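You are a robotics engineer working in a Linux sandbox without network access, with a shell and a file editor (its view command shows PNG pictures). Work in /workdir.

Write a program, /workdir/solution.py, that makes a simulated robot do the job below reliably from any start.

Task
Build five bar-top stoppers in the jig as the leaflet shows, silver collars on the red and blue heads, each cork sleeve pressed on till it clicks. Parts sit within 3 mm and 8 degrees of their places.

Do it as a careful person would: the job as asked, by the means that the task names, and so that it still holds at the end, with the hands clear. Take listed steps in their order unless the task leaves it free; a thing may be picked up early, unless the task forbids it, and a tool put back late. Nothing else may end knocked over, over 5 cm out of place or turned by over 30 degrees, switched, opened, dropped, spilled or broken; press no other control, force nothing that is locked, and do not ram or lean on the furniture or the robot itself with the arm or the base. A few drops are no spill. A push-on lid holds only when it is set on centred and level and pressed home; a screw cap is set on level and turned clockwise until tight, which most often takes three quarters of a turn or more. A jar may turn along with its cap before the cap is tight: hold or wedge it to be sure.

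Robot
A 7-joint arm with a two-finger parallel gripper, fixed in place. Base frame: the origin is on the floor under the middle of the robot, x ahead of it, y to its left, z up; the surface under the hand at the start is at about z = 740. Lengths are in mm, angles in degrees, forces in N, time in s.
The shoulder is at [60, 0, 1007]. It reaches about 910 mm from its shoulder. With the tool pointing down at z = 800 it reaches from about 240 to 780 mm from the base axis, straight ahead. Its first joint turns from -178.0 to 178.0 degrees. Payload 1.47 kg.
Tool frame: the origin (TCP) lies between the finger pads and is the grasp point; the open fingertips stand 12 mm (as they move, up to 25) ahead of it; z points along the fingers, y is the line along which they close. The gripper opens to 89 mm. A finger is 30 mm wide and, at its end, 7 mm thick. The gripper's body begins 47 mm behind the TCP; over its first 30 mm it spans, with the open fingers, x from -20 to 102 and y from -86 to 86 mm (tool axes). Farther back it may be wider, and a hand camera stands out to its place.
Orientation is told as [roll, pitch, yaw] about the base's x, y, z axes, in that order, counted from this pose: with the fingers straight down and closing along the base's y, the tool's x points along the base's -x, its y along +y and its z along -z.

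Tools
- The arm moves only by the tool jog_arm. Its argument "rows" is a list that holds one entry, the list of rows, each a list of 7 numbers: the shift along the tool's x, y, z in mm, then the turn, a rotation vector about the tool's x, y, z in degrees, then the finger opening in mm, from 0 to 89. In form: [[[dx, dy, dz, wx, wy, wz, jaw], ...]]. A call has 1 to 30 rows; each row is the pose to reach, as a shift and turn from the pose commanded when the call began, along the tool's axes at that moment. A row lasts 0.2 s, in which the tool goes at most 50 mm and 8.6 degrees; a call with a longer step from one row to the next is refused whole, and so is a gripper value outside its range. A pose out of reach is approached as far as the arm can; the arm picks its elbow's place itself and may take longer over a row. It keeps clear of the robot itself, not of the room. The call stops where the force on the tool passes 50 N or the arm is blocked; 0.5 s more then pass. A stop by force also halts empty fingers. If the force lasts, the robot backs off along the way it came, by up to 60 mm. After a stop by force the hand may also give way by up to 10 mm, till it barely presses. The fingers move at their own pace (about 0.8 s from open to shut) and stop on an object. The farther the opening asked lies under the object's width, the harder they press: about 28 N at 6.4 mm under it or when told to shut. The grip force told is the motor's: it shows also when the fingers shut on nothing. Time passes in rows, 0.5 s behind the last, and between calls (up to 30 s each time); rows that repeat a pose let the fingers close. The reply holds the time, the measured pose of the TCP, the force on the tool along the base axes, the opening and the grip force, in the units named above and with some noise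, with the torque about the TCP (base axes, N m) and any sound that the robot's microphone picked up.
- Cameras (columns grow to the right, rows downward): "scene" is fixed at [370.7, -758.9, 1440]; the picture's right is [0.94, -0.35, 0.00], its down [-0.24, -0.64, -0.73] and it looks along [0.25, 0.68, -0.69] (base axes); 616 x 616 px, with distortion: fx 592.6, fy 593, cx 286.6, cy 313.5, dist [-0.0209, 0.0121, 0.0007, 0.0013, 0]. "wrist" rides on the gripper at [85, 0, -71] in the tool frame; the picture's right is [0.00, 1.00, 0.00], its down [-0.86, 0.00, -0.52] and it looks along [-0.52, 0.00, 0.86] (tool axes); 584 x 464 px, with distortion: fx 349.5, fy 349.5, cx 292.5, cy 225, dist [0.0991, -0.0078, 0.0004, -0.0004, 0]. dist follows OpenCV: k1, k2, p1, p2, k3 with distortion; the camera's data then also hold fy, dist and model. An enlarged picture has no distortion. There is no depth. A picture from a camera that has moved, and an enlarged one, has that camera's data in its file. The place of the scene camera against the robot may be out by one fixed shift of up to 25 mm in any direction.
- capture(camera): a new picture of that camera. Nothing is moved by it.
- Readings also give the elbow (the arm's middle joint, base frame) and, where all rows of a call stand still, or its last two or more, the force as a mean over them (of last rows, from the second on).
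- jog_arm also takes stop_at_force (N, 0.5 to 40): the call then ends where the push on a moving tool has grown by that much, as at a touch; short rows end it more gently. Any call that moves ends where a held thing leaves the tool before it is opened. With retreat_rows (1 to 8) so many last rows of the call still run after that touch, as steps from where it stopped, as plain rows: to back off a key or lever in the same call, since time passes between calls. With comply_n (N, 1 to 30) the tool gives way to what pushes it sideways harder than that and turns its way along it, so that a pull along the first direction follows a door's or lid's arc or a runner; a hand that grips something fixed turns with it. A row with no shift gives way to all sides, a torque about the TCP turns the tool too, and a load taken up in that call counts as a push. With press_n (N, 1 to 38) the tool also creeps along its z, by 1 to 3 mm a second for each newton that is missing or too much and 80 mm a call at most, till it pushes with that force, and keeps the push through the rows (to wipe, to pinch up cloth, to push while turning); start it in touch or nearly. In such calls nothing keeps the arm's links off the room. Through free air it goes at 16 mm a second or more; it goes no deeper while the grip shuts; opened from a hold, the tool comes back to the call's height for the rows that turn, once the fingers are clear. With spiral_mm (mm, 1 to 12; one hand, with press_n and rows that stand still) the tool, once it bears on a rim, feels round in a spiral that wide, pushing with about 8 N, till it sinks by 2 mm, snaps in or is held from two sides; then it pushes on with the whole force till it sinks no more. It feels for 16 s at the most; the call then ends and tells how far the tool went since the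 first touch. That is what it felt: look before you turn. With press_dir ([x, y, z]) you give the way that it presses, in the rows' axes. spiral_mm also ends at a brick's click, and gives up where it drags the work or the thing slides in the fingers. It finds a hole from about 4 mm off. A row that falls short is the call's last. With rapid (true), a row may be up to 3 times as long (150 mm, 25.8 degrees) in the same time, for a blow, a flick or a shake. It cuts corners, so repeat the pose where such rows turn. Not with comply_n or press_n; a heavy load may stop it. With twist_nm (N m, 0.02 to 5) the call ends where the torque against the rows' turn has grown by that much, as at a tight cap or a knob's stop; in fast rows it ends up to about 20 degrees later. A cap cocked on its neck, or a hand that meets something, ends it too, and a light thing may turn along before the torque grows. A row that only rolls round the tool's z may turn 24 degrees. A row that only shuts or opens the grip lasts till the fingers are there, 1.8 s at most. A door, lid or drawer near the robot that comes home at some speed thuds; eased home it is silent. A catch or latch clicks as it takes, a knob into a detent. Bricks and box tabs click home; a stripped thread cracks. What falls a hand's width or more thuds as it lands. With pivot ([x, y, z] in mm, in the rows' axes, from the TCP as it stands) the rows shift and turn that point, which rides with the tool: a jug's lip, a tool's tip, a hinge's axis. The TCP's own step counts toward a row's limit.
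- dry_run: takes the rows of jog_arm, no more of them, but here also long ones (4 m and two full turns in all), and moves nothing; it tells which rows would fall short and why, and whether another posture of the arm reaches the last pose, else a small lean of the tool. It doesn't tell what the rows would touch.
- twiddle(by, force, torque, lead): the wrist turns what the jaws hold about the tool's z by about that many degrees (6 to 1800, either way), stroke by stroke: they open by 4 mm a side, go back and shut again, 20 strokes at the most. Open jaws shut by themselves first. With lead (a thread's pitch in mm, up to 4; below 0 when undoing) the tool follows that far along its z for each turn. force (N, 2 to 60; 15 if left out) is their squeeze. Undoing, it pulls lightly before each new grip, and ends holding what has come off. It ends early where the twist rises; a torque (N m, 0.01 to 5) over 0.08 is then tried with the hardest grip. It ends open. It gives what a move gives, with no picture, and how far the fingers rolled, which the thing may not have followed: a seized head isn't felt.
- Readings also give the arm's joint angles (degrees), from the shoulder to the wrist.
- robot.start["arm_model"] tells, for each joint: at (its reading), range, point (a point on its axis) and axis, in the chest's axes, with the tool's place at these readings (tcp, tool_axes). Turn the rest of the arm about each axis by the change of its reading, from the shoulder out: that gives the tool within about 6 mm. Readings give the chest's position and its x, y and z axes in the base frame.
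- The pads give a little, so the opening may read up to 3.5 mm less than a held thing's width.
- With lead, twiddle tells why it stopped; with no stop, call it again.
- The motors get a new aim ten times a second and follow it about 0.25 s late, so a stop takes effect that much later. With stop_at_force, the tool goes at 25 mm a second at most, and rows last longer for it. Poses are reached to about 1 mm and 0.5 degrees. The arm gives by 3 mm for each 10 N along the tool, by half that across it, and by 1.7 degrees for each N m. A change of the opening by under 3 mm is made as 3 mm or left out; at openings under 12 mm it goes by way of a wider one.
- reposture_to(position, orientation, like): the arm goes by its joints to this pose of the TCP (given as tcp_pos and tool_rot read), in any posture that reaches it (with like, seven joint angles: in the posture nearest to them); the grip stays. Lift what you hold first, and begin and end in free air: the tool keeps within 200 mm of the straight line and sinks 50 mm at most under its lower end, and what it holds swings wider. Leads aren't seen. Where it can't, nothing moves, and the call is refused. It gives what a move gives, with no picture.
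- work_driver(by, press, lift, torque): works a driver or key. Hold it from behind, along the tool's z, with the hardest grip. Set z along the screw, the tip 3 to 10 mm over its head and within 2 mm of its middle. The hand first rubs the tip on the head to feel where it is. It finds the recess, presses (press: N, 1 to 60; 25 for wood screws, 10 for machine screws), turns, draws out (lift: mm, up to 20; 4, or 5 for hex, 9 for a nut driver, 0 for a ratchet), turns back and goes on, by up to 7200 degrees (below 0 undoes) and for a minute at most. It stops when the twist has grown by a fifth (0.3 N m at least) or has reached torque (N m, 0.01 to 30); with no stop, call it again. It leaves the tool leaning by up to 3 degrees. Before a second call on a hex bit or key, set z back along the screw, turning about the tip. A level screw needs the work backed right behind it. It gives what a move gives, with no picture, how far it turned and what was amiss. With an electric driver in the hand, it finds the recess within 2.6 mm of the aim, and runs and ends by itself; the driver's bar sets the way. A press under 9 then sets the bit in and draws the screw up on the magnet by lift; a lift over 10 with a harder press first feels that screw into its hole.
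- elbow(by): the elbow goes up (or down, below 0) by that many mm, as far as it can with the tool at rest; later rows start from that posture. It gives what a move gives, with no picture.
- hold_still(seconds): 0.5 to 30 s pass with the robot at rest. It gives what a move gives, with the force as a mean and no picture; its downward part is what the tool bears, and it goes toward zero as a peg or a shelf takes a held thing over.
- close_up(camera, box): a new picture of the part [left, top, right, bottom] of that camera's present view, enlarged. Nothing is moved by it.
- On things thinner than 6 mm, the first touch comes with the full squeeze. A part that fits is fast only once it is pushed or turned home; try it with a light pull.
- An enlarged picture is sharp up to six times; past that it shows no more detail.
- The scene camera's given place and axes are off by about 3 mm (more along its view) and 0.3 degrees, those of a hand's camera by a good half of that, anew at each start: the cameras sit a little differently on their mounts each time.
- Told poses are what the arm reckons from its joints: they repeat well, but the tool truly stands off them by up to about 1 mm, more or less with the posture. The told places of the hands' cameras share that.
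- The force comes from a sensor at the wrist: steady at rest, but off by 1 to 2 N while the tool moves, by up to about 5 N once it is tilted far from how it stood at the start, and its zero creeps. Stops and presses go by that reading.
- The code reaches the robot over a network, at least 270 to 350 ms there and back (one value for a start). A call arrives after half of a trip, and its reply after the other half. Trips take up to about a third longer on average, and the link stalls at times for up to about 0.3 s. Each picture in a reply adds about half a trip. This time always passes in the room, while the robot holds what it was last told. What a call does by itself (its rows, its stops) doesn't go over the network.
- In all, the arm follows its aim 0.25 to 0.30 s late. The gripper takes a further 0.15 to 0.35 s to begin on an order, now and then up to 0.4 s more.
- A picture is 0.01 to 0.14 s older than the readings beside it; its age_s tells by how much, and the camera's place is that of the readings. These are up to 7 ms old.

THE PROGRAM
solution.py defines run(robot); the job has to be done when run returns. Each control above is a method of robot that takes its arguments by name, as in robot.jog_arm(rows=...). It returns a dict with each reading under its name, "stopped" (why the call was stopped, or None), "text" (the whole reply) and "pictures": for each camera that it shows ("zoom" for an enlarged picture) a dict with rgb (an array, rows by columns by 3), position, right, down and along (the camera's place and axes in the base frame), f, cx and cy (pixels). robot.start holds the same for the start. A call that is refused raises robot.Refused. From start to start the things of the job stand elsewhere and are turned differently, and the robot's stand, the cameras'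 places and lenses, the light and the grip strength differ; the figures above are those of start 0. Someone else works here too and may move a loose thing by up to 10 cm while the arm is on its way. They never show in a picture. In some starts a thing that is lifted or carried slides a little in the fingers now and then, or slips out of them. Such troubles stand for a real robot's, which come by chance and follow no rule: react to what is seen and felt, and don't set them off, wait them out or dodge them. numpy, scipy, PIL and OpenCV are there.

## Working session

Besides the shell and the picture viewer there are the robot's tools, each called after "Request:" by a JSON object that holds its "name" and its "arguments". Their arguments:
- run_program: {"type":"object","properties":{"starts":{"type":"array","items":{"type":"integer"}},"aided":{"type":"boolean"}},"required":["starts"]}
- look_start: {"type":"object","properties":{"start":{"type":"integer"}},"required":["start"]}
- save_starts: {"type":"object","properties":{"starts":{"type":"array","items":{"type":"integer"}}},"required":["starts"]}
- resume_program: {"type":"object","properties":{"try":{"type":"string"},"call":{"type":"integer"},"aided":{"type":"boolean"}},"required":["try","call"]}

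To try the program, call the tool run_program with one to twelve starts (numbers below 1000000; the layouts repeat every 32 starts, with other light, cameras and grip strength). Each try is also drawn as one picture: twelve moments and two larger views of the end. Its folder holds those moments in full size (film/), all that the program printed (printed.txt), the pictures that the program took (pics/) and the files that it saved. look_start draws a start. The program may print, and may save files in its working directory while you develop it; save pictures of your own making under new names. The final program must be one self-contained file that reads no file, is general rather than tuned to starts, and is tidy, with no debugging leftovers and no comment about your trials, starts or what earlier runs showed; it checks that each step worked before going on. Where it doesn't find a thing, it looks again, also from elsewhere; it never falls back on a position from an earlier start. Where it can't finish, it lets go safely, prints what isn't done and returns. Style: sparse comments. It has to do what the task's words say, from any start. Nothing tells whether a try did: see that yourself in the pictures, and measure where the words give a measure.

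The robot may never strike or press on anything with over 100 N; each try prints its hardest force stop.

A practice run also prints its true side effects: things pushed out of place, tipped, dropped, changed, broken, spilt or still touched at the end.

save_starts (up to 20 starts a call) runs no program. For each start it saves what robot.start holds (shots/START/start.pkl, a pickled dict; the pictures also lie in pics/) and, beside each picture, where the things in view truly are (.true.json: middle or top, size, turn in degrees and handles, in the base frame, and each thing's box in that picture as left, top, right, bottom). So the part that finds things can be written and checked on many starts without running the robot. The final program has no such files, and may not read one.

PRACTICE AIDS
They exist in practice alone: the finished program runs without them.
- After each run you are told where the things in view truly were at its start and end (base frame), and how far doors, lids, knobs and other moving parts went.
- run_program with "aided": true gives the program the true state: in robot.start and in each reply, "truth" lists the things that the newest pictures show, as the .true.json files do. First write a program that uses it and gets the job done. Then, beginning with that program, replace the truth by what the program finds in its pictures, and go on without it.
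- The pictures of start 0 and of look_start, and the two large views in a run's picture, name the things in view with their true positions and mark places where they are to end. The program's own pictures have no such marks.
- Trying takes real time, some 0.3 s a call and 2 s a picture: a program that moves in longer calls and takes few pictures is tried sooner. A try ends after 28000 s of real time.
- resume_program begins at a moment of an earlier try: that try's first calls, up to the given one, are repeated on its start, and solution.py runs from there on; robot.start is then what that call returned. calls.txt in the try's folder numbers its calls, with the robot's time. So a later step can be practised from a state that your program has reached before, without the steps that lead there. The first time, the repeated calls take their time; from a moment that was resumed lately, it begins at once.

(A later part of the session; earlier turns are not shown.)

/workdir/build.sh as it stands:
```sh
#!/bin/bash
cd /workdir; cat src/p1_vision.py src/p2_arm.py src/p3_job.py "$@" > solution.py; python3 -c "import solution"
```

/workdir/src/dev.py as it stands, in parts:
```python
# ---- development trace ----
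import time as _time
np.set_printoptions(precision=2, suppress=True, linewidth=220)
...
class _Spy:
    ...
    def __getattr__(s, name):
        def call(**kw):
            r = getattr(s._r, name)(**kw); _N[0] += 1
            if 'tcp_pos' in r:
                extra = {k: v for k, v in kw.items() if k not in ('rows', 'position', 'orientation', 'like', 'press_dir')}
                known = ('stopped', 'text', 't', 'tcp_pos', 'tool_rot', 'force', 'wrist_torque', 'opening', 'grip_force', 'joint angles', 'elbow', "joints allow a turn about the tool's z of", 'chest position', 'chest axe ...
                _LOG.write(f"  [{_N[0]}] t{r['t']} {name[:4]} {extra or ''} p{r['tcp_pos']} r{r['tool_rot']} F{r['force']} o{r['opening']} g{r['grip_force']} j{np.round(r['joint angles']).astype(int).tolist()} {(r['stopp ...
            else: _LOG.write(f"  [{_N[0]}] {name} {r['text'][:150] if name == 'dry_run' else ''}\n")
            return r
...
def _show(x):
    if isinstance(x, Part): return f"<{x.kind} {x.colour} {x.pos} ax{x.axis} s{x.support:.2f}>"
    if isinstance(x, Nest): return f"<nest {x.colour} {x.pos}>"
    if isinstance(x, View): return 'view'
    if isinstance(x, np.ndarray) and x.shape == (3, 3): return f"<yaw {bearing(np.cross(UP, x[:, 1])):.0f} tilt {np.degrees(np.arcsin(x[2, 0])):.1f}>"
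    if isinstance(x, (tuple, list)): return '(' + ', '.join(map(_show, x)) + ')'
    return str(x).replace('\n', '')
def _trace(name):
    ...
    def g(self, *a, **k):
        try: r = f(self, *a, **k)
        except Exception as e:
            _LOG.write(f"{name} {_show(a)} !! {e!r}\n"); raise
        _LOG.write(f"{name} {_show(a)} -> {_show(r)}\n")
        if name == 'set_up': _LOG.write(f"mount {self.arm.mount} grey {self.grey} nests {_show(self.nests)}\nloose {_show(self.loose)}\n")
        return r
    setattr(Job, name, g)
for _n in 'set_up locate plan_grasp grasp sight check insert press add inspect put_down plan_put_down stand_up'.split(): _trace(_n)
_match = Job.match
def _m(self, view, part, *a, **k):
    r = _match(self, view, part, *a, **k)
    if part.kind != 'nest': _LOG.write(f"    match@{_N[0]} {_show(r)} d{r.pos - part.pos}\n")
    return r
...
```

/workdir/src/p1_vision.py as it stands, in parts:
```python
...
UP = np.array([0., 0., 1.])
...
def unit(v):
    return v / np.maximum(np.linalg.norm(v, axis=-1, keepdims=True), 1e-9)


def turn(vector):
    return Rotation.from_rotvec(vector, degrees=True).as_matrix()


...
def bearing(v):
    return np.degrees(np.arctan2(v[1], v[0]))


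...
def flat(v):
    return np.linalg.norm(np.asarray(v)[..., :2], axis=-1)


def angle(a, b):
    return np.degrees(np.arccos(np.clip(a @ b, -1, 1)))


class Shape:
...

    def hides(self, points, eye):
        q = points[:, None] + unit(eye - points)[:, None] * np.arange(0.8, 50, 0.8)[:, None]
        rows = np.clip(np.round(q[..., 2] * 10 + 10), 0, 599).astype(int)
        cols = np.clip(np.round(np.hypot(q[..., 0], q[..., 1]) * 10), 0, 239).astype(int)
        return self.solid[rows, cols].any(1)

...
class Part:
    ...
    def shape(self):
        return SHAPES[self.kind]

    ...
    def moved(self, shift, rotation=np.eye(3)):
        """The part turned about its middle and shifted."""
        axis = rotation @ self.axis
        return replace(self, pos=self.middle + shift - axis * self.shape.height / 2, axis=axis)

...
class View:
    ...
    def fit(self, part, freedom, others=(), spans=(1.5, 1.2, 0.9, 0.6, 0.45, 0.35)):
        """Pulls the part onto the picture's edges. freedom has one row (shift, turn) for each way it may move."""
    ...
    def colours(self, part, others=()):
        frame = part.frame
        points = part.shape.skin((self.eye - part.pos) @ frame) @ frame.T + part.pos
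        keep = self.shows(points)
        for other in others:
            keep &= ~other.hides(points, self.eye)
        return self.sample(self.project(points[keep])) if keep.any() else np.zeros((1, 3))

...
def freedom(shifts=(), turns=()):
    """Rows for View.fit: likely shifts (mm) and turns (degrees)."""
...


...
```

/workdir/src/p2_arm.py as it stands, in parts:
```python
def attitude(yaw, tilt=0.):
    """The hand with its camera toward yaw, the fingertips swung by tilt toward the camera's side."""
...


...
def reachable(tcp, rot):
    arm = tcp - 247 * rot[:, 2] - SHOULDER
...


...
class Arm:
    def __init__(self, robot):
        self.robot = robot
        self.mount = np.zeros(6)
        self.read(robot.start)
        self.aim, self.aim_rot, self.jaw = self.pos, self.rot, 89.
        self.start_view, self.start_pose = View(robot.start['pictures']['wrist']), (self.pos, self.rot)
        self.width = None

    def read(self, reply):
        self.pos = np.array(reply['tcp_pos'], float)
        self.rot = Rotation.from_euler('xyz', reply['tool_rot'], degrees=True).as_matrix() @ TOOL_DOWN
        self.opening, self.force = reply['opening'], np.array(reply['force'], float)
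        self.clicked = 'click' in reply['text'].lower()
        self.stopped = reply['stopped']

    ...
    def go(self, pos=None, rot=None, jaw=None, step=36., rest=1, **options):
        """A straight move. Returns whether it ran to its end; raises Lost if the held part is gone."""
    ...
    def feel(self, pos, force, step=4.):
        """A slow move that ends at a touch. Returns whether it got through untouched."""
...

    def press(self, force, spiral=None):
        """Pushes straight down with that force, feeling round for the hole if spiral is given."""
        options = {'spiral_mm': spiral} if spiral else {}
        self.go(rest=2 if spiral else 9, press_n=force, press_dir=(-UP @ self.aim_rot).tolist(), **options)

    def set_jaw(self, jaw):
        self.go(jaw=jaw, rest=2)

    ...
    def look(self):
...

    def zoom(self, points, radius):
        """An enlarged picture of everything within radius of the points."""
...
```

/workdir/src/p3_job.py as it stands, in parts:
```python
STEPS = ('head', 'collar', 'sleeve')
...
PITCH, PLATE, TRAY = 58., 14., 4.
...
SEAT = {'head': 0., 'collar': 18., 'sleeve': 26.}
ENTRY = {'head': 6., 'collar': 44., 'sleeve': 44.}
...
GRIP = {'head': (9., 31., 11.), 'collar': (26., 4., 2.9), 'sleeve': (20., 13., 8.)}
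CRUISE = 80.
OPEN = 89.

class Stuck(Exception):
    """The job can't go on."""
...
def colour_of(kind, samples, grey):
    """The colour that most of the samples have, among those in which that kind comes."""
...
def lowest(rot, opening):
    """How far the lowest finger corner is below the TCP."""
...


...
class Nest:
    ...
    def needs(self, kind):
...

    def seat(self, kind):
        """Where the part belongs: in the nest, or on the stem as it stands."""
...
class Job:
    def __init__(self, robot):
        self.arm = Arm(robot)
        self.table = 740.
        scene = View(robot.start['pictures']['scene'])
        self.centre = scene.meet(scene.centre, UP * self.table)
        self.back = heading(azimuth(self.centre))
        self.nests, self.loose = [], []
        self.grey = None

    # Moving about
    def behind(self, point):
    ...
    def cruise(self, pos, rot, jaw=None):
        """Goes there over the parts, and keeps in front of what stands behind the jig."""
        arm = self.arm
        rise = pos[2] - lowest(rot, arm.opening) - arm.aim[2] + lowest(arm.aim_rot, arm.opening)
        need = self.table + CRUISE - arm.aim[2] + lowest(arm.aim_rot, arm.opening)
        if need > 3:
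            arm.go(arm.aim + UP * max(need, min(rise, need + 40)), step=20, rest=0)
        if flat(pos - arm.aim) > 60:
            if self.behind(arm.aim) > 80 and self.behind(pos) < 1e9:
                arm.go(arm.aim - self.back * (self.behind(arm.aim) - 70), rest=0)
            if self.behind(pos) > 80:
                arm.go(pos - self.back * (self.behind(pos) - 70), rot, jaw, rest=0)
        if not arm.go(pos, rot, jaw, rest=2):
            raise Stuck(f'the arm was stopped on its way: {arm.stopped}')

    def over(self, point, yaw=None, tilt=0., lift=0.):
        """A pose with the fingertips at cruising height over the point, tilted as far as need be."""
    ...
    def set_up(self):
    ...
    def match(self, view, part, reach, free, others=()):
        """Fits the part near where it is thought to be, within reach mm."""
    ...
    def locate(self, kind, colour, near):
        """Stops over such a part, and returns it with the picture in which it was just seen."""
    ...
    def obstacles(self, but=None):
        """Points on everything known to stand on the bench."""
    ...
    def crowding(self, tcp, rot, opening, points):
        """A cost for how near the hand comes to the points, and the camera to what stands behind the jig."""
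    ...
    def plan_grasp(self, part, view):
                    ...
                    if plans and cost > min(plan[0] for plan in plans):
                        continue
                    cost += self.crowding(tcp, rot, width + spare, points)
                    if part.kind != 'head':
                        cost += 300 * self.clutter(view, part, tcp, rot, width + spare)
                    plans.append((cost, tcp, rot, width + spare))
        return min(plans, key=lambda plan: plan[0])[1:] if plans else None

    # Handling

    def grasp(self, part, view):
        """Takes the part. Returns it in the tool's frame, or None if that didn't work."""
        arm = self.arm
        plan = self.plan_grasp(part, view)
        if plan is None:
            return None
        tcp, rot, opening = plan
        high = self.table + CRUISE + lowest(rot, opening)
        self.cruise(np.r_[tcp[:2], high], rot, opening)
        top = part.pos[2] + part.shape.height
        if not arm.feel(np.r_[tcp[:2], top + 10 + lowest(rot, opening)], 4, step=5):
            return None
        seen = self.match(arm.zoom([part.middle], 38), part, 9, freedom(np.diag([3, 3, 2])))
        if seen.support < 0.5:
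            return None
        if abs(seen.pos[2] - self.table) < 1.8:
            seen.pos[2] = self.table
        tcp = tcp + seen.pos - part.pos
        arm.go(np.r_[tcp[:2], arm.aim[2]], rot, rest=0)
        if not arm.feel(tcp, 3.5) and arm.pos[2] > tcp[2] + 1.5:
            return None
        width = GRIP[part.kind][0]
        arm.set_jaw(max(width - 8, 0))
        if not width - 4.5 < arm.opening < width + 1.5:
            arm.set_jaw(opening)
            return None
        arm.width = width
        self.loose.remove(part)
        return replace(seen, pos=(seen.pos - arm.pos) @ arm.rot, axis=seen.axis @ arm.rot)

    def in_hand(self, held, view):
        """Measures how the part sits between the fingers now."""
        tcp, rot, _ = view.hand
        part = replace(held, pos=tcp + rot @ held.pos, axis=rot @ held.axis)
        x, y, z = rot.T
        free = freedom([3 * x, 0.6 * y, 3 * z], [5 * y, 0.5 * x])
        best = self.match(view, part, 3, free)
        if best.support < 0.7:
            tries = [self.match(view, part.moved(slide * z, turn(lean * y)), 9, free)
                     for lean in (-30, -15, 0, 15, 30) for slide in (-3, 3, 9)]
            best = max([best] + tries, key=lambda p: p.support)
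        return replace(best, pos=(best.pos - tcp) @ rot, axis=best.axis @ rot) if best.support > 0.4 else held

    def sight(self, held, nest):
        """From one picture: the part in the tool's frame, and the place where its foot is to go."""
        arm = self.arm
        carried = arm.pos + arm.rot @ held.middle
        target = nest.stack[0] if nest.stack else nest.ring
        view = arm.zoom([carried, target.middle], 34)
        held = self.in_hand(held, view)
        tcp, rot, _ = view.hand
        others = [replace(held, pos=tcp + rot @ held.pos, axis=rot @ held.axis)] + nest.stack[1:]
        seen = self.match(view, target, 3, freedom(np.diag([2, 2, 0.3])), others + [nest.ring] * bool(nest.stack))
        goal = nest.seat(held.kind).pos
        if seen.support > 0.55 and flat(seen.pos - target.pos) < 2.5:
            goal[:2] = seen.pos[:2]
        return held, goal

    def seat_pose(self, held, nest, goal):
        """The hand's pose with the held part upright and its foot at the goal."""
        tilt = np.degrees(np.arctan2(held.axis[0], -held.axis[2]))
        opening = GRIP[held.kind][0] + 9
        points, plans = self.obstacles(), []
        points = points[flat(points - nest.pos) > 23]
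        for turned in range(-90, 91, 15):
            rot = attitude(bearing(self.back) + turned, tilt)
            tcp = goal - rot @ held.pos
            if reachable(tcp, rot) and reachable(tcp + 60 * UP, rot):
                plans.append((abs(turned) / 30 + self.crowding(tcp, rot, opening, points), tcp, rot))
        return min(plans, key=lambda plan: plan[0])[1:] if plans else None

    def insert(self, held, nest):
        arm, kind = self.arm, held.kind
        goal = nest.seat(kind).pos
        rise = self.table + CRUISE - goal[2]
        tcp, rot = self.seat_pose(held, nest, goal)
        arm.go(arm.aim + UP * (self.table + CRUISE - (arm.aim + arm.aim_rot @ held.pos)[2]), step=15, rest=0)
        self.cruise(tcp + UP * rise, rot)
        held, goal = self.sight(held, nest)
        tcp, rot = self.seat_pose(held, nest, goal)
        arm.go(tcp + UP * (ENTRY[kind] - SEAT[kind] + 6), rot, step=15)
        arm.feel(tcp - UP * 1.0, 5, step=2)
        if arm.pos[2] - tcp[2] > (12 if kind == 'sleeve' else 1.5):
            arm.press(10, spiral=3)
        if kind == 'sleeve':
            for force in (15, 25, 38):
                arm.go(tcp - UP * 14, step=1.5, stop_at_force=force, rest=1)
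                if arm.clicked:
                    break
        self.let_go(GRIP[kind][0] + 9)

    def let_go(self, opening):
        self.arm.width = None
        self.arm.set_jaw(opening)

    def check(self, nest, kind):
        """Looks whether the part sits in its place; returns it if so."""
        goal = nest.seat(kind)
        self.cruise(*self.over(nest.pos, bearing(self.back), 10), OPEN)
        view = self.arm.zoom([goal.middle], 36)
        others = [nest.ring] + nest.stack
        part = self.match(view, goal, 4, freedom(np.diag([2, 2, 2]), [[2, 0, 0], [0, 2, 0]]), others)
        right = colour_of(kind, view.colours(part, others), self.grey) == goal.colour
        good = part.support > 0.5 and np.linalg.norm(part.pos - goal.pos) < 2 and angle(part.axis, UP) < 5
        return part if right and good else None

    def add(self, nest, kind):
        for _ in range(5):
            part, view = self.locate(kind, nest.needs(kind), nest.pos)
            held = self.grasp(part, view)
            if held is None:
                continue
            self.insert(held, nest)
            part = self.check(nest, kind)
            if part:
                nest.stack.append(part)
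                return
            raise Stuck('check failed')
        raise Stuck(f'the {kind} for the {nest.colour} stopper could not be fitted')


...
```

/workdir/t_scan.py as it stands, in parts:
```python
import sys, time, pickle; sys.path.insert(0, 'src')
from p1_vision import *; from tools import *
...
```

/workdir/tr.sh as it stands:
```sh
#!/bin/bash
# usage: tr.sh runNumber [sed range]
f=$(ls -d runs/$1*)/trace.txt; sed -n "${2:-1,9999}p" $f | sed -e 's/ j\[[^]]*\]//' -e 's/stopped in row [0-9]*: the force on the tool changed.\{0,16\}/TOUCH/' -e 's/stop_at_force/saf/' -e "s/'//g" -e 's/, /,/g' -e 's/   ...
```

```bash
cd /workdir && grep -c heard runs/008_start0/trace.txt; python3 - <<'EOF'
s=open('src/p2_arm.py').read()
s=s.replace("""        self.width = None

    def read""","""        self.width, self.clicked = None, False

    def read""")
s=s.replace("""        self.clicked = 'click' in reply['text'].lower()
""","""        self.clicked |= any(sound in str(reply.get('heard')) for sound in ('click', 'snap'))
""")
s=s.replace("""        self.mount = np.zeros(6)
        self.read(robot.start)""","""        self.mount, self.width, self.clicked = np.zeros(6), None, False
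        self.read(robot.start)""").replace("""        self.width, self.clicked = None, False

    def read""","""
    def read""")
a=s.index('    def press'); b=s.index('    def set_jaw')
s=s[:a]+'''    def press(self, force, **options):
        """Pushes straight down with that force."""
        self.go(rest=9, press_n=float(np.clip(force, 1, 38)), press_dir=(-UP @ self.aim_rot).tolist(), **options)

    def ease(self, idle):
        """Takes the load off; idle is what the force reads in free air."""
        for _ in range(3):
            if self.force[2] < max(idle + 3.5, 2.5):
                break
            self.press(idle + 2, comply_n=2)

'''+s[b:]
open('src/p2_arm.py','w').write(s)

s=open('src/p3_job.py').read()
s=s.replace(" and self.behind(pos) < 1e9","")
s=s.replace("        self.grey = None\n","        self.grey = self.held = self.bias = self.origin = None\n")
a=s.index('    # Handling')
s=s[:a]+'''    # Handling

    def on_floor(self, view, part):
        """Refits the part as resting on the bench, a tray or the jig: its size tells its depth only roughly."""
        low = part.pos[2] + 0.5
        floor = min(self.table + np.array([0, TRAY, PLATE]), key=lambda z: abs(z - low))
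        if abs(floor - low) > 2.2:
            return part
        ray = unit(part.middle - view.eye)
        return view.fit(part.moved(ray * (floor - part.pos[2]) / ray[2]), freedom(np.diag([2, 2, 0])[:2]))

    def grasp(self, part, view):
        """Takes the part; returns whether that worked."""
        arm = self.arm
        plan = self.plan_grasp(part, view)
        if plan is None:
            return False
        tcp, rot, opening = plan
        self.cruise(np.r_[tcp[:2], self.table + CRUISE + lowest(rot, opening)], rot, opening)
        top = part.pos[2] + part.shape.height
        if not arm.feel(np.r_[tcp[:2], top + 10 + lowest(rot, opening)], 4, step=5):
            return False
        view = arm.zoom([part.middle], 38)
        seen = self.match(view, part, 9, freedom(np.diag([3, 3, 2])))
        if seen.support < 0.5:
            return False
        seen = self.on_floor(view, seen)
        tcp = tcp + seen.pos - part.pos
        arm.go(np.r_[tcp[:2], arm.aim[2]], rot, rest=0)
        if not arm.feel(tcp, 3.5) and arm.pos[2] > tcp[2] + 1.5:
            return False
        width = GRIP[part.kind][0]
        arm.set_jaw(max(width - 8, 0))
        view = arm.zoom([seen.middle], seen.shape.height / 2 + 24)
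        seen = self.match(view, seen, 4, freedom(np.diag([2, 2, 0])[:2]))
        if seen.support < 0.5 or not width - 4.5 < arm.opening < width + 1.5:
            arm.set_jaw(opening)
            return False
        self.loose.remove(part)
        arm.width, self.origin, self.held = width, seen, seen.within(*view.hand[:2])
        self.bias = self.fit_held(view).pos - self.held.pos, self.fit_held(view).axis
        return True

    def fit_held(self, view):
        """The held part in the tool's frame, as the picture has it."""
        tcp, rot, _ = view.hand
        part = self.held.placed(tcp, rot)
        x, y, z = rot.T
        free = freedom([3 * x, 0.6 * y, 3 * z], [5 * y, 0.5 * x])
        best = self.match(view, part, 3, free)
        if best.support < 0.75:
            tries = [self.match(view, part.moved(slide * z, turn(lean * y)), 9, free)
                     for lean in (-30, -15, 0, 15, 30) for slide in (-3, 3, 9)]
            best = max([best] + tries, key=lambda p: p.support)
        return best.within(tcp, rot)

    def follow_slide(self, view):
        seen = self.fit_held(view)
        seen.pos = seen.pos - self.bias[0]
        shift = seen.middle - self.held.middle
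        ray = unit(seen.middle - (view.eye - view.hand[0]) @ view.hand[1])
        across = shift - ray * (shift @ ray)
        if seen.support < 0.45:
            return
        if np.linalg.norm(across) > 0.7 or abs(shift @ ray) > 2 or angle(seen.axis, self.held.axis) > 3:
            self.held = seen
        else:
            self.held = self.held.moved(across)

    def sight(self, nest):
        """Measures the held part and its seat in one picture; returns where its foot is to go."""
        arm = self.arm
        target = nest.stack[0] if nest.stack else nest.ring
        view = arm.zoom([self.held.placed(arm.pos, arm.rot).middle, target.middle], 34)
        self.follow_slide(view)
        others = [self.held.placed(*view.hand[:2])] + nest.stack[1:] + [nest.ring] * bool(nest.stack)
        seen = self.match(view, target, 3, freedom(np.diag([2, 2, 0.3])), others)
        goal = nest.seat(self.held.kind).pos
        if seen.support > 0.55 and flat(seen.pos - target.pos) < 2.5:
            goal[:2] = seen.pos[:2]
        return goal

    def seat_pose(self, nest, goal):
        """The hand's pose with the held part upright and its foot at the goal."""
        held = self.held
        tilt = np.degrees(np.arctan2(held.axis[0], -held.axis[2]))
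        opening = GRIP[held.kind][0] + 9
        points, plans = self.obstacles(), []
        points = points[flat(points - nest.pos) > 23]
        for turned in range(-90, 91, 15):
            rot = attitude(bearing(self.back) + turned, tilt)
            tcp = goal - rot @ held.pos
            if reachable(tcp, rot) and reachable(tcp + 60 * UP, rot):
                plans.append((abs(turned) / 30 + self.crowding(tcp, rot, opening, points), tcp, rot))
        if not plans:
            raise Stuck('no seat pose')
        return min(plans, key=lambda plan: plan[0])[1:]

    def insert(self, nest):
        """Sets the held part in its place; returns whether it got there."""
        arm, kind = self.arm, self.held.kind
        goal = nest.seat(kind).pos
        arm.go(arm.aim + UP * (self.table + CRUISE - self.held.placed(arm.aim, arm.aim_rot).pos[2]), step=15, rest=0)
        arm.clicked = False
        for nudge in ((0, 0), (0, 0), (-2, 0), (2, 0), (0, -2), (0, 2)):
            tcp, rot = self.seat_pose(nest, goal)
            self.cruise(tcp + UP * (self.table + CRUISE - goal[2]), rot)
            goal = self.sight(nest)
            tcp, rot = self.seat_pose(nest, goal + turn([0, 0, bearing(self.back)]) @ [*nudge, 0])
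            arm.go(tcp + UP * (ENTRY[kind] - SEAT[kind] + 6), rot, step=15)
            idle = arm.force[2]
            arm.feel(tcp - UP, 4, step=2)
            if arm.pos[2] - tcp[2] > SLACK[kind]:
                arm.press(idle + 8, spiral_mm=2.5)
                arm.ease(idle)
            if arm.pos[2] - tcp[2] < SLACK[kind] + 1:
                break
            arm.go(arm.aim + UP * (self.table + CRUISE - goal[2] + tcp[2] - arm.pos[2]), step=10)
        else:
            return False
        if kind == 'sleeve':
            for force in (8, 15, 22, 30, 38):
                if not arm.clicked:
                    arm.press(idle + force, comply_n=2)
            arm.ease(idle)
        self.let_go()
        return True

    def let_go(self):
        self.arm.width = None
        self.arm.set_jaw(GRIP[self.held.kind][0] + 9)
        self.held = None

    def check(self, nest, kind):
        """Looks whether the part sits in its place; returns it if so."""
        goal = nest.seat(kind)
        self.cruise(*self.over(nest.pos, bearing(self.back), 10), OPEN)
        view = self.arm.zoom([goal.middle], 36)
        others = [nest.ring] + nest.stack
        part = self.match(view, goal, 4, freedom(np.diag([2, 2, 2]), [[2, 0, 0], [0, 2, 0]]), others)
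        right = colour_of(kind, view.colours(part, others), self.grey) == goal.colour
        good = part.support > 0.5 and np.linalg.norm(part.pos - goal.pos) < 2.5 and angle(part.axis, UP) < 5
        return replace(part, pos=np.r_[part.pos[:2], goal.pos[2]], axis=UP) if right and good else None

    def add(self, nest, kind):
        for _ in range(5):
            try:
                if not self.grasp(*self.locate(kind, nest.needs(kind), nest.pos)):
                    continue
                if not self.insert(nest):
                    raise Stuck('no insertion')
            except Lost:
                self.held = None
            part = self.check(nest, kind)
            if part:
                nest.stack.append(part)
                return
        raise Stuck(f'the {kind} for the {nest.colour} stopper could not be fitted')


def run(robot):
    job = Job(robot)
    try:
        job.set_up()
        for kind in STEPS:
            for nest in job.nests:
                job.add(nest, kind)
    except (Stuck, Lost) as trouble:
        print('Not done:', repr(trouble))
    job.arm.go(job.arm.aim + 100 * UP)
    job.arm.look()
'''
s=s.replace("CRUISE = 80.\n","# How far above its seat a part may stop and still count as entered.\nSLACK = {'head': 1., 'collar': 8., 'sleeve': 8.}\nCRUISE = 80.\n")
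open('src/p3_job.py','w').write(s)

s=open('src/p1_vision.py').read()
s=s.replace('''    def hides(self, points, eye):
        frame = self.frame''','''    def within(self, origin, rot):
        """The part as told in that frame; placed undoes it."""
        return replace(self, pos=(self.pos - origin) @ rot, axis=self.axis @ rot)

    def placed(self, origin, rot):
        return replace(self, pos=origin + rot @ self.pos, axis=rot @ self.axis)

    def hides(self, points, eye):
        frame = self.frame''')
open('src/p1_vision.py','w').write(s)

s=open('src/dev.py').read()
s=s.replace("grasp sight","grasp sight fit_held")
s=s.replace("""        if name == 'set_up'""","""        if name in ('sight', 'grasp'): _LOG.write(f"held {_show(self.held)}\\n")
        if name == 'set_up'""")
s=s.replace("(r['stopped'] or '')[:60].replace('the force on the tool changed by as much as', 'touch')","(r['stopped'] or '').replace('the force on the tool changed by as much as was asked', 'TOUCH').split('; the comm')[0][:150]")
s=s.replace("    if part.kind != 'nest': _LOG","    if part.kind != 'nest' and sys._getframe(1).f_code.co_name not in ('fit_held', '<listcomp>'): _LOG").replace("import time as _time","import sys")
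open('src/dev.py','w').write(s)
EOF
./build.sh src/dev.py
```

```text
0
```

Request:
{"name": "run_program", "arguments": {"starts": [0,1,2,3]}}

```text
start 0: the program ran to its end; ended at 278 s after 133 calls; force stops 0; side effects: none; picture: runs/012_start0/film.png
truly, at the start (base frame, mm): stopper head middle [667.0, 296.0, 766.0], turned -67.0 degrees; stopper collar middle [517.0, -76.0, 744.0], turned -47.0 degrees; stopper head middle [638.0, 181.0, 766.0], turned -67.0 degrees; stopper collar middle [762.0, -116.0, 744.0], turned 36.0 degrees; stopper head middle [589.0, 295.0, 766.0], turned -67.0 degrees; stopper collar middle [781.0, -7.0, 744.0], turned 73.0 degrees; stopper head middle [692.0, 237.0, 766.0], turned -67.0 degrees; stopper collar middle [737.0, -59.0, 744.0], turned 133.0 degrees; stopper head middle [613.0, 238.0, 766.0], turned -67.0 degrees; stopper collar middle [721.0, 0.0, 744.0], turned -89.0 degrees; cork sleeve middle [489.0, -371.0, 756.0], turned -77.0 degrees; cork sleeve middle [502.0, -432.0, 756.0], turned -77.0 degrees; cork sleeve middle [516.0, -492.0, 756.0], turned -77.0 degrees; cork sleeve middle [565.0, -385.0, 756.0], turned -77.0 degrees; cork sleeve middle [580.0, -447.0, 756.0], turned -77.0 degrees; head tray middle [646.0, 252.0, 747.0], turned -67.0 degrees
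truly, at the end (base frame, mm): stopper head middle [667.0, 296.0, 766.0], turned -67.0 degrees; stopper collar middle [517.0, -76.0, 744.0], turned -47.0 degrees; stopper head middle [635.0, -22.0, 776.0], turned -85.0 degrees; stopper collar middle [762.0, -116.0, 744.0], turned 36.0 degrees; stopper head middle [635.0, -80.0, 776.0], turned -95.0 degrees; stopper collar middle [781.0, -7.0, 744.0], turned 73.0 degrees; stopper head middle [635.0, -138.0, 776.0], turned -87.0 degrees; stopper collar middle [737.0, -59.0, 744.0], turned 133.0 degrees; stopper head middle [635.0, -196.0, 776.0], turned -89.0 degrees; stopper collar middle [721.0, 0.0, 744.0], turned -89.0 degrees; cork sleeve middle [489.0, -371.0, 756.0], turned -77.0 degrees; cork sleeve middle [502.0, -432.0, 756.0], turned -77.0 degrees; cork sleeve middle [516.0, -492.0, 756.0], turned -77.0 degrees; cork sleeve middle [565.0, -385.0, 756.0], turned -77.0 degrees; cork sleeve middle [580.0, -447.0, 756.0], turned -77.0 degrees; sleeve tray middle [537.0, -424.0, 747.0], turned -77.0 degrees
Not done: Stuck('no black head was found')

start 1: the program ran to its end; ended at 130 s after 75 calls; force stops 0; side effects: none; picture: runs/012_start1/film.png
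truly, at the start (base frame, mm): stopper head middle [754.0, 369.0, 766.0], turned -95.0 degrees; stopper collar middle [781.0, 9.0, 744.0], turned -166.0 degrees; stopper head middle [674.0, 281.0, 766.0], turned -95.0 degrees; stopper collar middle [736.0, -206.0, 744.0], turned -124.0 degrees; stopper head middle [684.0, 405.0, 766.0], turned -95.0 degrees; stopper collar middle [734.0, -128.0, 744.0], turned -14.0 degrees; stopper head middle [749.0, 305.0, 766.0], turned -95.0 degrees; stopper collar middle [649.0, 178.0, 744.0], turned -55.0 degrees; stopper head middle [679.0, 343.0, 766.0], turned -95.0 degrees; stopper collar middle [692.0, -57.0, 744.0], turned 141.0 degrees; cork sleeve middle [550.0, -267.0, 756.0], turned -108.0 degrees; cork sleeve middle [531.0, -326.0, 756.0], turned -108.0 degrees; cork sleeve middle [512.0, -384.0, 756.0], turned -108.0 degrees; cork sleeve middle [609.0, -318.0, 756.0], turned -108.0 degrees; cork sleeve middle [590.0, -378.0, 756.0], turned -108.0 degrees; head tray middle [715.0, 340.0, 747.0], turned -95.0 degrees
truly, at the end (base frame, mm): stopper head middle [754.0, 368.0, 766.0], turned -94.0 degrees; stopper collar middle [781.0, 9.0, 744.0], turned -166.0 degrees; stopper head middle [674.0, 281.0, 766.0], turned -95.0 degrees; stopper collar middle [736.0, -206.0, 744.0], turned -124.0 degrees; stopper head middle [684.0, 405.0, 766.0], turned -95.0 degrees; stopper collar middle [734.0, -128.0, 744.0], turned -14.0 degrees; stopper head middle [749.0, 305.0, 766.0], turned -95.0 degrees; stopper collar middle [649.0, 178.0, 744.0], turned -55.0 degrees; stopper head middle [679.0, 343.0, 766.0], turned -95.0 degrees; stopper collar middle [692.0, -57.0, 744.0], turned 141.0 degrees; cork sleeve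 middle [550.0, -267.0, 756.0], turned -108.0 degrees; cork sleeve middle [531.0, -326.0, 756.0], turned -108.0 degrees; cork sleeve middle [512.0, -384.0, 756.0], turned -108.0 degrees; cork sleeve middle [609.0, -318.0, 756.0], turned -108.0 degrees; cork sleeve middle [590.0, -378.0, 756.0], turned -108.0 degrees; head tray middle [715.0, 340.0, 747.0], turned -95.0 degrees
Not done: Stuck('the head for the black stopper could not be fitted')

start 2: the program ran to its end; ended at 882 s after 396 calls; force stops 0; side effects: none; picture: runs/012_start2/film.png
truly, at the start (base frame, mm): stopper head middle [641.0, 435.0, 766.0], turned -93.0 degrees; stopper collar middle [794.0, -120.0, 744.0], turned -4.0 degrees; stopper head middle [564.0, 345.0, 766.0], turned -93.0 degrees; stopper collar middle [761.0, -40.0, 744.0], turned 169.0 degrees; stopper head middle [571.0, 469.0, 766.0], turned -93.0 degrees; stopper collar middle [554.0, 147.0, 744.0], turned -155.0 degrees; stopper head middle [637.0, 371.0, 766.0], turned -93.0 degrees; stopper collar middle [750.0, 281.0, 744.0], turned 121.0 degrees; stopper head middle [567.0, 407.0, 766.0], turned -93.0 degrees; stopper collar middle [775.0, 120.0, 744.0], turned -172.0 degrees; cork sleeve middle [494.0, -266.0, 756.0], turned -61.0 degrees; cork sleeve middle [523.0, -320.0, 756.0], turned -61.0 degrees; cork sleeve middle [553.0, -375.0, 756.0], turned -61.0 degrees; cork sleeve middle [571.0, -258.0, 756.0], turned -61.0 degrees; cork sleeve middle [602.0, -314.0, 756.0], turned -61.0 degrees; sleeve tray middle [555.0, -303.0, 747.0], turned -61.0 degrees
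truly, at the end (base frame, mm): stopper head middle [635.0, 186.0, 776.0], turned -111.0 degrees; stopper collar middle [635.0, -46.0, 776.0], turned 44.0 degrees; stopper head middle [635.0, 128.0, 776.0], turned -121.0 degrees; stopper collar middle [635.0, 12.0, 776.0], turned -137.0 degrees; stopper head middle [635.0, 70.0, 776.0], turned -123.0 degrees; stopper collar middle [635.0, 186.0, 776.0], turned -122.0 degrees; stopper head middle [635.0, 12.0, 776.0], turned -120.0 degrees; stopper collar middle [635.0, 127.0, 776.0], turned 131.0 degrees; stopper head middle [635.0, -46.0, 776.0], turned -118.0 degrees; stopper collar middle [635.0, 70.0, 776.0], turned 162.0 degrees; cork sleeve middle [635.0, 128.0, 793.0], turned -71.0 degrees; cork sleeve middle [635.0, 12.0, 793.0], turned -68.0 degrees; cork sleeve middle [635.0, -46.0, 793.0], turned -65.0 degrees; cork sleeve middle [635.0, 186.0, 793.0], turned -56.0 degrees; head tray middle [603.0, 405.0, 747.0], turned -93.0 degrees
Not done: Stuck('no cork sleeve was found')

start 3: the program ran to its end; ended at 711 s after 332 calls; force stops 0; side effects: none; picture: runs/012_start3/film.png
truly, at the start (base frame, mm): stopper head middle [568.0, 304.0, 766.0], turned -52.0 degrees; stopper collar middle [694.0, -152.0, 744.0], turned 31.0 degrees; stopper head middle [568.0, 185.0, 766.0], turned -52.0 degrees; stopper collar middle [533.0, -18.0, 744.0], turned -77.0 degrees; stopper head middle [492.0, 283.0, 766.0], turned -52.0 degrees; stopper collar middle [526.0, -108.0, 744.0], turned -65.0 degrees; stopper head middle [607.0, 253.0, 766.0], turned -52.0 degrees; stopper collar middle [686.0, -62.0, 744.0], turned -77.0 degrees; stopper head middle [530.0, 234.0, 766.0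], turned -52.0 degrees; stopper collar middle [736.0, -66.0, 744.0], turned 33.0 degrees; cork sleeve middle [573.0, -310.0, 756.0], turned -109.0 degrees; cork sleeve middle [553.0, -368.0, 756.0], turned -109.0 degrees; cork sleeve middle [533.0, -427.0, 756.0], turned -109.0 degrees; cork sleeve middle [631.0, -361.0, 756.0], turned -109.0 degrees; cork sleeve middle [611.0, -422.0, 756.0], turned -109.0 degrees; head tray middle [559.0, 256.0, 747.0], turned -52.0 degrees
truly, at the end (base frame, mm): stopper head middle [635.0, 86.0, 776.0], turned -73.0 degrees; stopper collar middle [635.0, -146.0, 776.0], turned 3.0 degrees; stopper head middle [635.0, 28.0, 776.0], turned -59.0 degrees; stopper collar middle [635.0, -88.0, 776.0], turned -16.0 degrees; stopper head middle [635.0, -30.0, 776.0], turned -73.0 degrees; stopper collar middle [635.0, -30.0, 776.0], turned 1.0 degrees; stopper head middle [635.0, -88.0, 776.0], turned -77.0 degrees; stopper collar middle [635.0, 28.0, 776.0], turned -68.0 degrees; stopper head middle [635.0, -146.0, 776.0], turned -79.0 degrees; stopper collar middle [635.0, 86.0, 776.0], turned 0.0 degrees; cork sleeve middle [635.0, 86.0, 793.0], turned -108.0 degrees; cork sleeve middle [635.0, -30.0, 793.0], turned -147.0 degrees; cork sleeve middle [635.0, -146.0, 793.0], turned -110.0 degrees; cork sleeve middle [635.0, 28.0, 793.0], turned -84.0 degrees; cork sleeve middle [635.0, -88.0, 793.0], turned -107.0 degrees; leaflet middle [890.0, -133.0, 873.0], turned -89.0 degrees
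```

```bash
cd /workdir; grep -h "^loose" runs/012_start0/trace.txt | tr '>' '\n' | grep head | cut -c1-90; tail -32 runs/012_start0/trace.txt | grep -v "^  \[" | cut -c1-200; echo ----; grep -v "^  \[" runs/012_start1/trace.txt | sed -n '4,16p' | cut -c1-220; ./tr.sh 012_start1 26,34; echo ----; grep -n "Lost\|heard\|left" runs/012_start2/trace.txt | sed -e 's/ j\[[^]]*\]//' | cut -c1-330
```

```text
, <head red [638.32 181.56 742.96] ax[0. 0. 1.] s0.69
, <head blue [692.34 236.4  743.49] ax[0. 0. 1.] s0.78
, <head white [589.29 294.91 744.25] ax[0. 0. 1.] s0.75
, <head green [613.41 237.29 743.85] ax[0. 0. 1.] s0.73
, <head black [667.3  295.77 742.85] ax[0. 0. 1.] s0.68
locate (head, black, [634.73  35.18 753.83]) !! Stuck('no black head was found')
add (<nest black [634.73  35.18 753.83]>, head) !! Stuck('no black head was found')
----
locate (head, black, [635.66  86.38 755.05]) -> (<head black [754.22 368.73 744.58] ax[0. 0. 1.] s0.76>, view)
plan_grasp (<head black [754.22 368.73 744.58] ax[0. 0. 1.] s0.76>, view) -> ([756.15 369.75 792.97], <yaw 28 tilt 20.0>, 23.0)
    match@24 <head black [753.91 368.94 744.44] ax[0. 0. 1.] s0.87> d[-0.31  0.21 -0.14]
    match@28 <head black [753.98 368.72 745.01] ax[0. 0. 1.] s0.00> d[-0.12 -0.32  0.  ]
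grasp (<head black [754.22 368.73 744.58] ax[0. 0. 1.] s0.76>, view) -> False
held None
locate (head, black, [635.66  86.38 755.05]) -> (<head black [754.07 369.11 744.72] ax[0. 0. 1.] s0.73>, view)
plan_grasp (<head black [754.07 369.11 744.72] ax[0. 0. 1.] s0.73>, view) -> ([755.99 370.13 793.11], <yaw 28 tilt 20.0>, 23.0)
    match@35 <head black [753.68 368.83 744.41] ax[0. 0. 1.] s0.86> d[-0.38 -0.28 -0.3 ]
    match@39 <head black [753.82 368.32 745.01] ax[0. 0. 1.] s0.00> d[-0.06 -0.61  0.  ]
grasp (<head black [754.07 369.11 744.72] ax[0. 0. 1.] s0.73>, view) -> False
held None
locate (head, black, [635.66  86.38 755.05]) -> (<head black [753.96 368.52 744.08] ax[0. 0. 1.] s0.74>, view)
plan_grasp (<head black [754.22 368.73 744.58] ax[0. 0. 1.] s0.76>,view) -> ([756.15 369.75 792.97],<yaw 28 tilt 20.0>,23.0)
 [22] t44.6 jog_ p[756.5,369.6,850.1] r[0.1,20.1,-152.1] F[0.5,-0.9,-0.2] o23.2 g0.2 
 [23] t46.7 jog_ {saf: 4} p[755.9,369.6,826.8] r[0.1,20.0,-152.0] F[0.7,-0.6,-0.2] o23.2 g0.1 
 [24] close_up 
 match@24 <head black [753.91 368.94 744.44] ax[0. 0. 1.] s0.87> d[-0.31 0.21 -0.14]
 [25] t48.4 jog_ p[755.9,369.8,827.1] r[0.1,20.0,-152.0] F[0.7,-0.7,-0.2] o23.2 g0.0 
 [26] t51.2 jog_ {saf: 3.5} p[755.9,370.3,793.4] r[0.1,20.0,-152.0] F[0.8,-1.0,-0.3] o23.2 g0.0 
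 [27] t53.4 jog_ p[755.9,370.4,793.5] r[0.1,20.0,-152.0] F[0.6,-0.9,-0.1] o9.2 g27.8 
 [28] close_up 
----
433:  [263] t606.8 jog_ {'press_n': 21.5, 'comply_n': 2} p[634.5, 186.1, 804.4] r[-0.1, 1.0, 179.9] F[-1.6, -0.9, 19.9] o20.0 g22.1  {'mean force': [-2.03, -0.53, 18.64], 'heard': 'snap'}
472:  [286] t656.1 jog_ {'press_n': 29.5, 'comply_n': 2} p[633.7, 128.1, 804.1] r[-0.2, 1.5, -180.0] F[-2.4, -1.6, 29.9] o19.2 g21.4  {'mean force': [-2.08, -1.29, 27.45], 'heard': 'snap'}
512:  [310] t722.5 jog_ {'press_n': 21.3, 'comply_n': 2} p[633.7, 69.9, 808.9] r[-0.3, 1.3, -180.0] F[-2.1, -0.8, 21.6] o19.5 g20.1  {'mean force': [-2.53, -0.31, 19.9], 'heard': 'snap'}
550:  [332] t767.9 jog_ {'press_n': 21.4, 'comply_n': 2} p[633.8, 11.9, 809.2] r[-0.1, 1.7, 179.8] F[0.6, -0.3, 17.2] o19.5 g20.2  {'mean force': [-2.36, -0.42, 19.65], 'heard': 'snap'}
587:  [353] t811.2 jog_ {'press_n': 14.3, 'comply_n': 2} p[633.6, -46.3, 809.4] r[-0.1, 0.3, 179.6] F[-3.4, -0.4, 15.4] o19.5 g21.7  {'mean force': [-2.9, -0.18, 13.1], 'heard': 'snap'}
```

```bash
cd /workdir && grep -n "^check\|^grasp.*False\|^insert.*False" runs/012_start2/trace.txt | cut -c1-170 | tail -9; ./tr.sh 012_start2 '508,520'; ./tr.sh 012_start2 '585,600'; ls runs/012_start1/pics/*zoom.png | head -3; ls runs/012_start2/pics/*zoom.png | tail -12 | tr '\n' ' '
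```

```text
290:check (<nest red [634.22 128.32 753.58]>, collar) -> <collar silver [634.22 128.58 771.58] ax[0. 0. 1.] s0.96>
326:check (<nest white [634.1   70.16 753.57]>, collar) -> <collar gold [633.9   70.62 771.57] ax[0. 0. 1.] s0.91>
364:check (<nest blue [633.98  11.99 753.56]>, collar) -> <collar silver [633.49  11.57 771.56] ax[0. 0. 1.] s0.95>
401:check (<nest green [633.86 -46.17 753.55]>, collar) -> <collar gold [633.93 -46.51 771.55] ax[0. 0. 1.] s0.90>
441:check (<nest black [634.34 186.48 753.59]>, sleeve) -> <sleeve cork [633.01 186.3  779.59] ax[0. 0. 1.] s0.95>
480:check (<nest red [634.22 128.32 753.58]>, sleeve) -> <sleeve cork [633.21 127.62 779.58] ax[0. 0. 1.] s0.97>
520:check (<nest white [634.1   70.16 753.57]>, sleeve) -> <sleeve cork [632.69  69.92 779.57] ax[0. 0. 1.] s0.93>
558:check (<nest blue [633.98  11.99 753.56]>, sleeve) -> <sleeve cork [632.74  12.2  779.56] ax[0. 0. 1.] s0.96>
595:check (<nest green [633.86 -46.17 753.55]>, sleeve) -> None
 [306] t711.1 jog_ {press_n: 7.3,spiral_mm: 2.5} p[632.6,69.1,810.7] r[-0.4,0.9,179.4] F[4.5,1.9,4.1] o19.5 g20.3 {mean force: [-0.59,-0.77,6.08],the tool went since the first touch: [-1.5,-1.0,-0.1]}
 [307] t713.9 jog_ {press_n: 1.3,comply_n: 2} p[633.3,69.6,810.7] r[-0.3,0.5,-179.9] F[1.8,0.4,2.4] o19.5 g20.7 {mean force: [2.58,0.9,2.26]}
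 [308] t716.8 jog_ {press_n: 7.3,comply_n: 2} p[633.5,69.5,810.5] r[-0.4,0.6,-179.9] F[0.0,0.6,6.8] o19.5 g20.3 {mean force: [-0.01,0.45,6.42]}
 [309] t719.6 jog_ {press_n: 14.3,comply_n: 2} p[634.1,69.8,810.2] r[-0.4,0.8,-179.9] F[-1.9,0.0,14.2] o19.5 g20.2 {mean force: [-2.21,-0.13,13.59]}
 [310] t722.5 jog_ {press_n: 21.3,comply_n: 2} p[633.7,69.9,808.9] r[-0.3,1.3,-180.0] F[-2.1,-0.8,21.6] o19.5 g20.1 {mean force: [-2.53,-0.31,19.9],heard: snap}
 [311] t725.3 jog_ {press_n: 1.3,comply_n: 2} p[632.3,69.7,809.6] r[-0.5,1.4,-179.9] F[1.8,0.3,1.7] o19.5 g20.1 {mean force: [2.76,0.05,3.91]}
 [312] t727.2 jog_ p[630.7,70.0,808.6] r[-0.5,1.5,-179.9] F[-0.1,-0.7,-0.9] o28.9 g0.0 
insert (<nest white [634.1 70.16 753.57]>) -> True
 [313] t728.6 jog_ p[631.1,69.6,845.4] r[-0.5,1.5,-179.9] F[0.2,-0.8,-0.7] o28.9 g0.0 
 [314] t730.4 jog_ p[629.6,70.4,846.3] r[-0.1,9.6,179.7] F[-0.1,-0.5,-1.0] o88.9 g0.0 
 [315] close_up 
 match@315 <sleeve cork [632.69 69.92 778.59] ax[ 0.01 -0. 1. ] s0.93> d[-1.02 -0.22 -0.98]
check (<nest white [634.1 70.16 753.57]>,sleeve) -> <sleeve cork [632.69 69.92 779.57] ax[0. 0. 1.] s0.93>
 [351] t805.5 jog_ {saf: 4} p[632.9,-46.1,810.7] r[-0.2,-0.3,179.6] F[0.1,-0.4,0.3] o19.5 g21.9 stopped in row 14: TOUCH 
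 [352] t808.4 jog_ {press_n: 7.3,comply_n: 2} p[633.8,-46.1,810.7] r[-0.2,0.0,179.6] F[-1.8,-0.4,7.1] o19.5 g22.1 {mean force: [-2.02,-0.31,6.68]}
 [353] t811.2 jog_ {press_n: 14.3,comply_n: 2} p[633.6,-46.3,809.4] r[-0.1,0.3,179.6] F[-3.4,-0.4,15.4] o19.5 g21.7 {mean force: [-2.9,-0.18,13.1],heard: snap}
 [354] t814.0 jog_ {press_n: 1.3,comply_n: 2} p[632.1,-45.8,809.6] r[0.0,0.9,179.6] F[2.1,-0.4,2.3] o19.5 g22.0 {mean force: [1.99,-0.66,2.94]}
 [355] t815.8 jog_ p[631.1,-45.8,808.0] r[-0.5,0.6,179.6] F[0.4,-0.7,-0.7] o28.9 g0.1 
insert (<nest green [633.86 -46.17 753.55]>) -> True
 [356] t817.2 jog_ p[630.9,-45.9,844.6] r[-0.4,0.6,179.6] F[0.1,-0.4,-0.9] o28.9 g0.1 
 [357] t819.0 jog_ p[629.1,-46.6,847.2] r[0.0,10.1,179.9] F[0.0,-0.1,-1.3] o88.9 g0.1 
 [358] close_up 
 match@358 <sleeve cork [631.86 -45.73 778.2 ] ax[0.02 0. 1. ] s0.95> d[-2.59 -0.02 -1.35]
check (<nest green [633.86 -46.17 753.55]>,sleeve) -> None
 [359] t821.7 jog_ p[629.1,-46.0,959.4] r[0.0,10.1,179.9] F[0.0,-0.2,-1.1] o88.9 g0.0 
 [360] t824.1 repo p[503.6,-333.4,1039.4] r[0.0,30.9,143.0] F[0.0,-0.4,-1.6] o88.9 g0.1 
 [361] capture 
 [362] t827.2 repo p[594.9,-145.3,1040.1] r[-0.1,30.9,164.6] F[0.1,0.1,-2.0] o88.9 g0.0 
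 [363] capture 
runs/012_start1/pics/030_zoom.png
runs/012_start1/pics/035_zoom.png
runs/012_start1/pics/044_zoom.png
runs/012_start2/pics/339_zoom.png runs/012_start2/pics/343_zoom.png runs/012_start2/pics/346_zoom.png runs/012_start2/pics/359_zoom.png runs/012_start2/pics/364_zoom.png runs/012_start2/pics/368_zoom.png runs/012_start2/pics/372_zoom.png runs/012_start2/pics/382_zoom.png runs/012_start2/pics/387_zoom.png runs/012_start2/pics/392_zoom.png runs/012_start2/pics/395_zoom.png runs/012_start2/pics/404_zoom.png 
```

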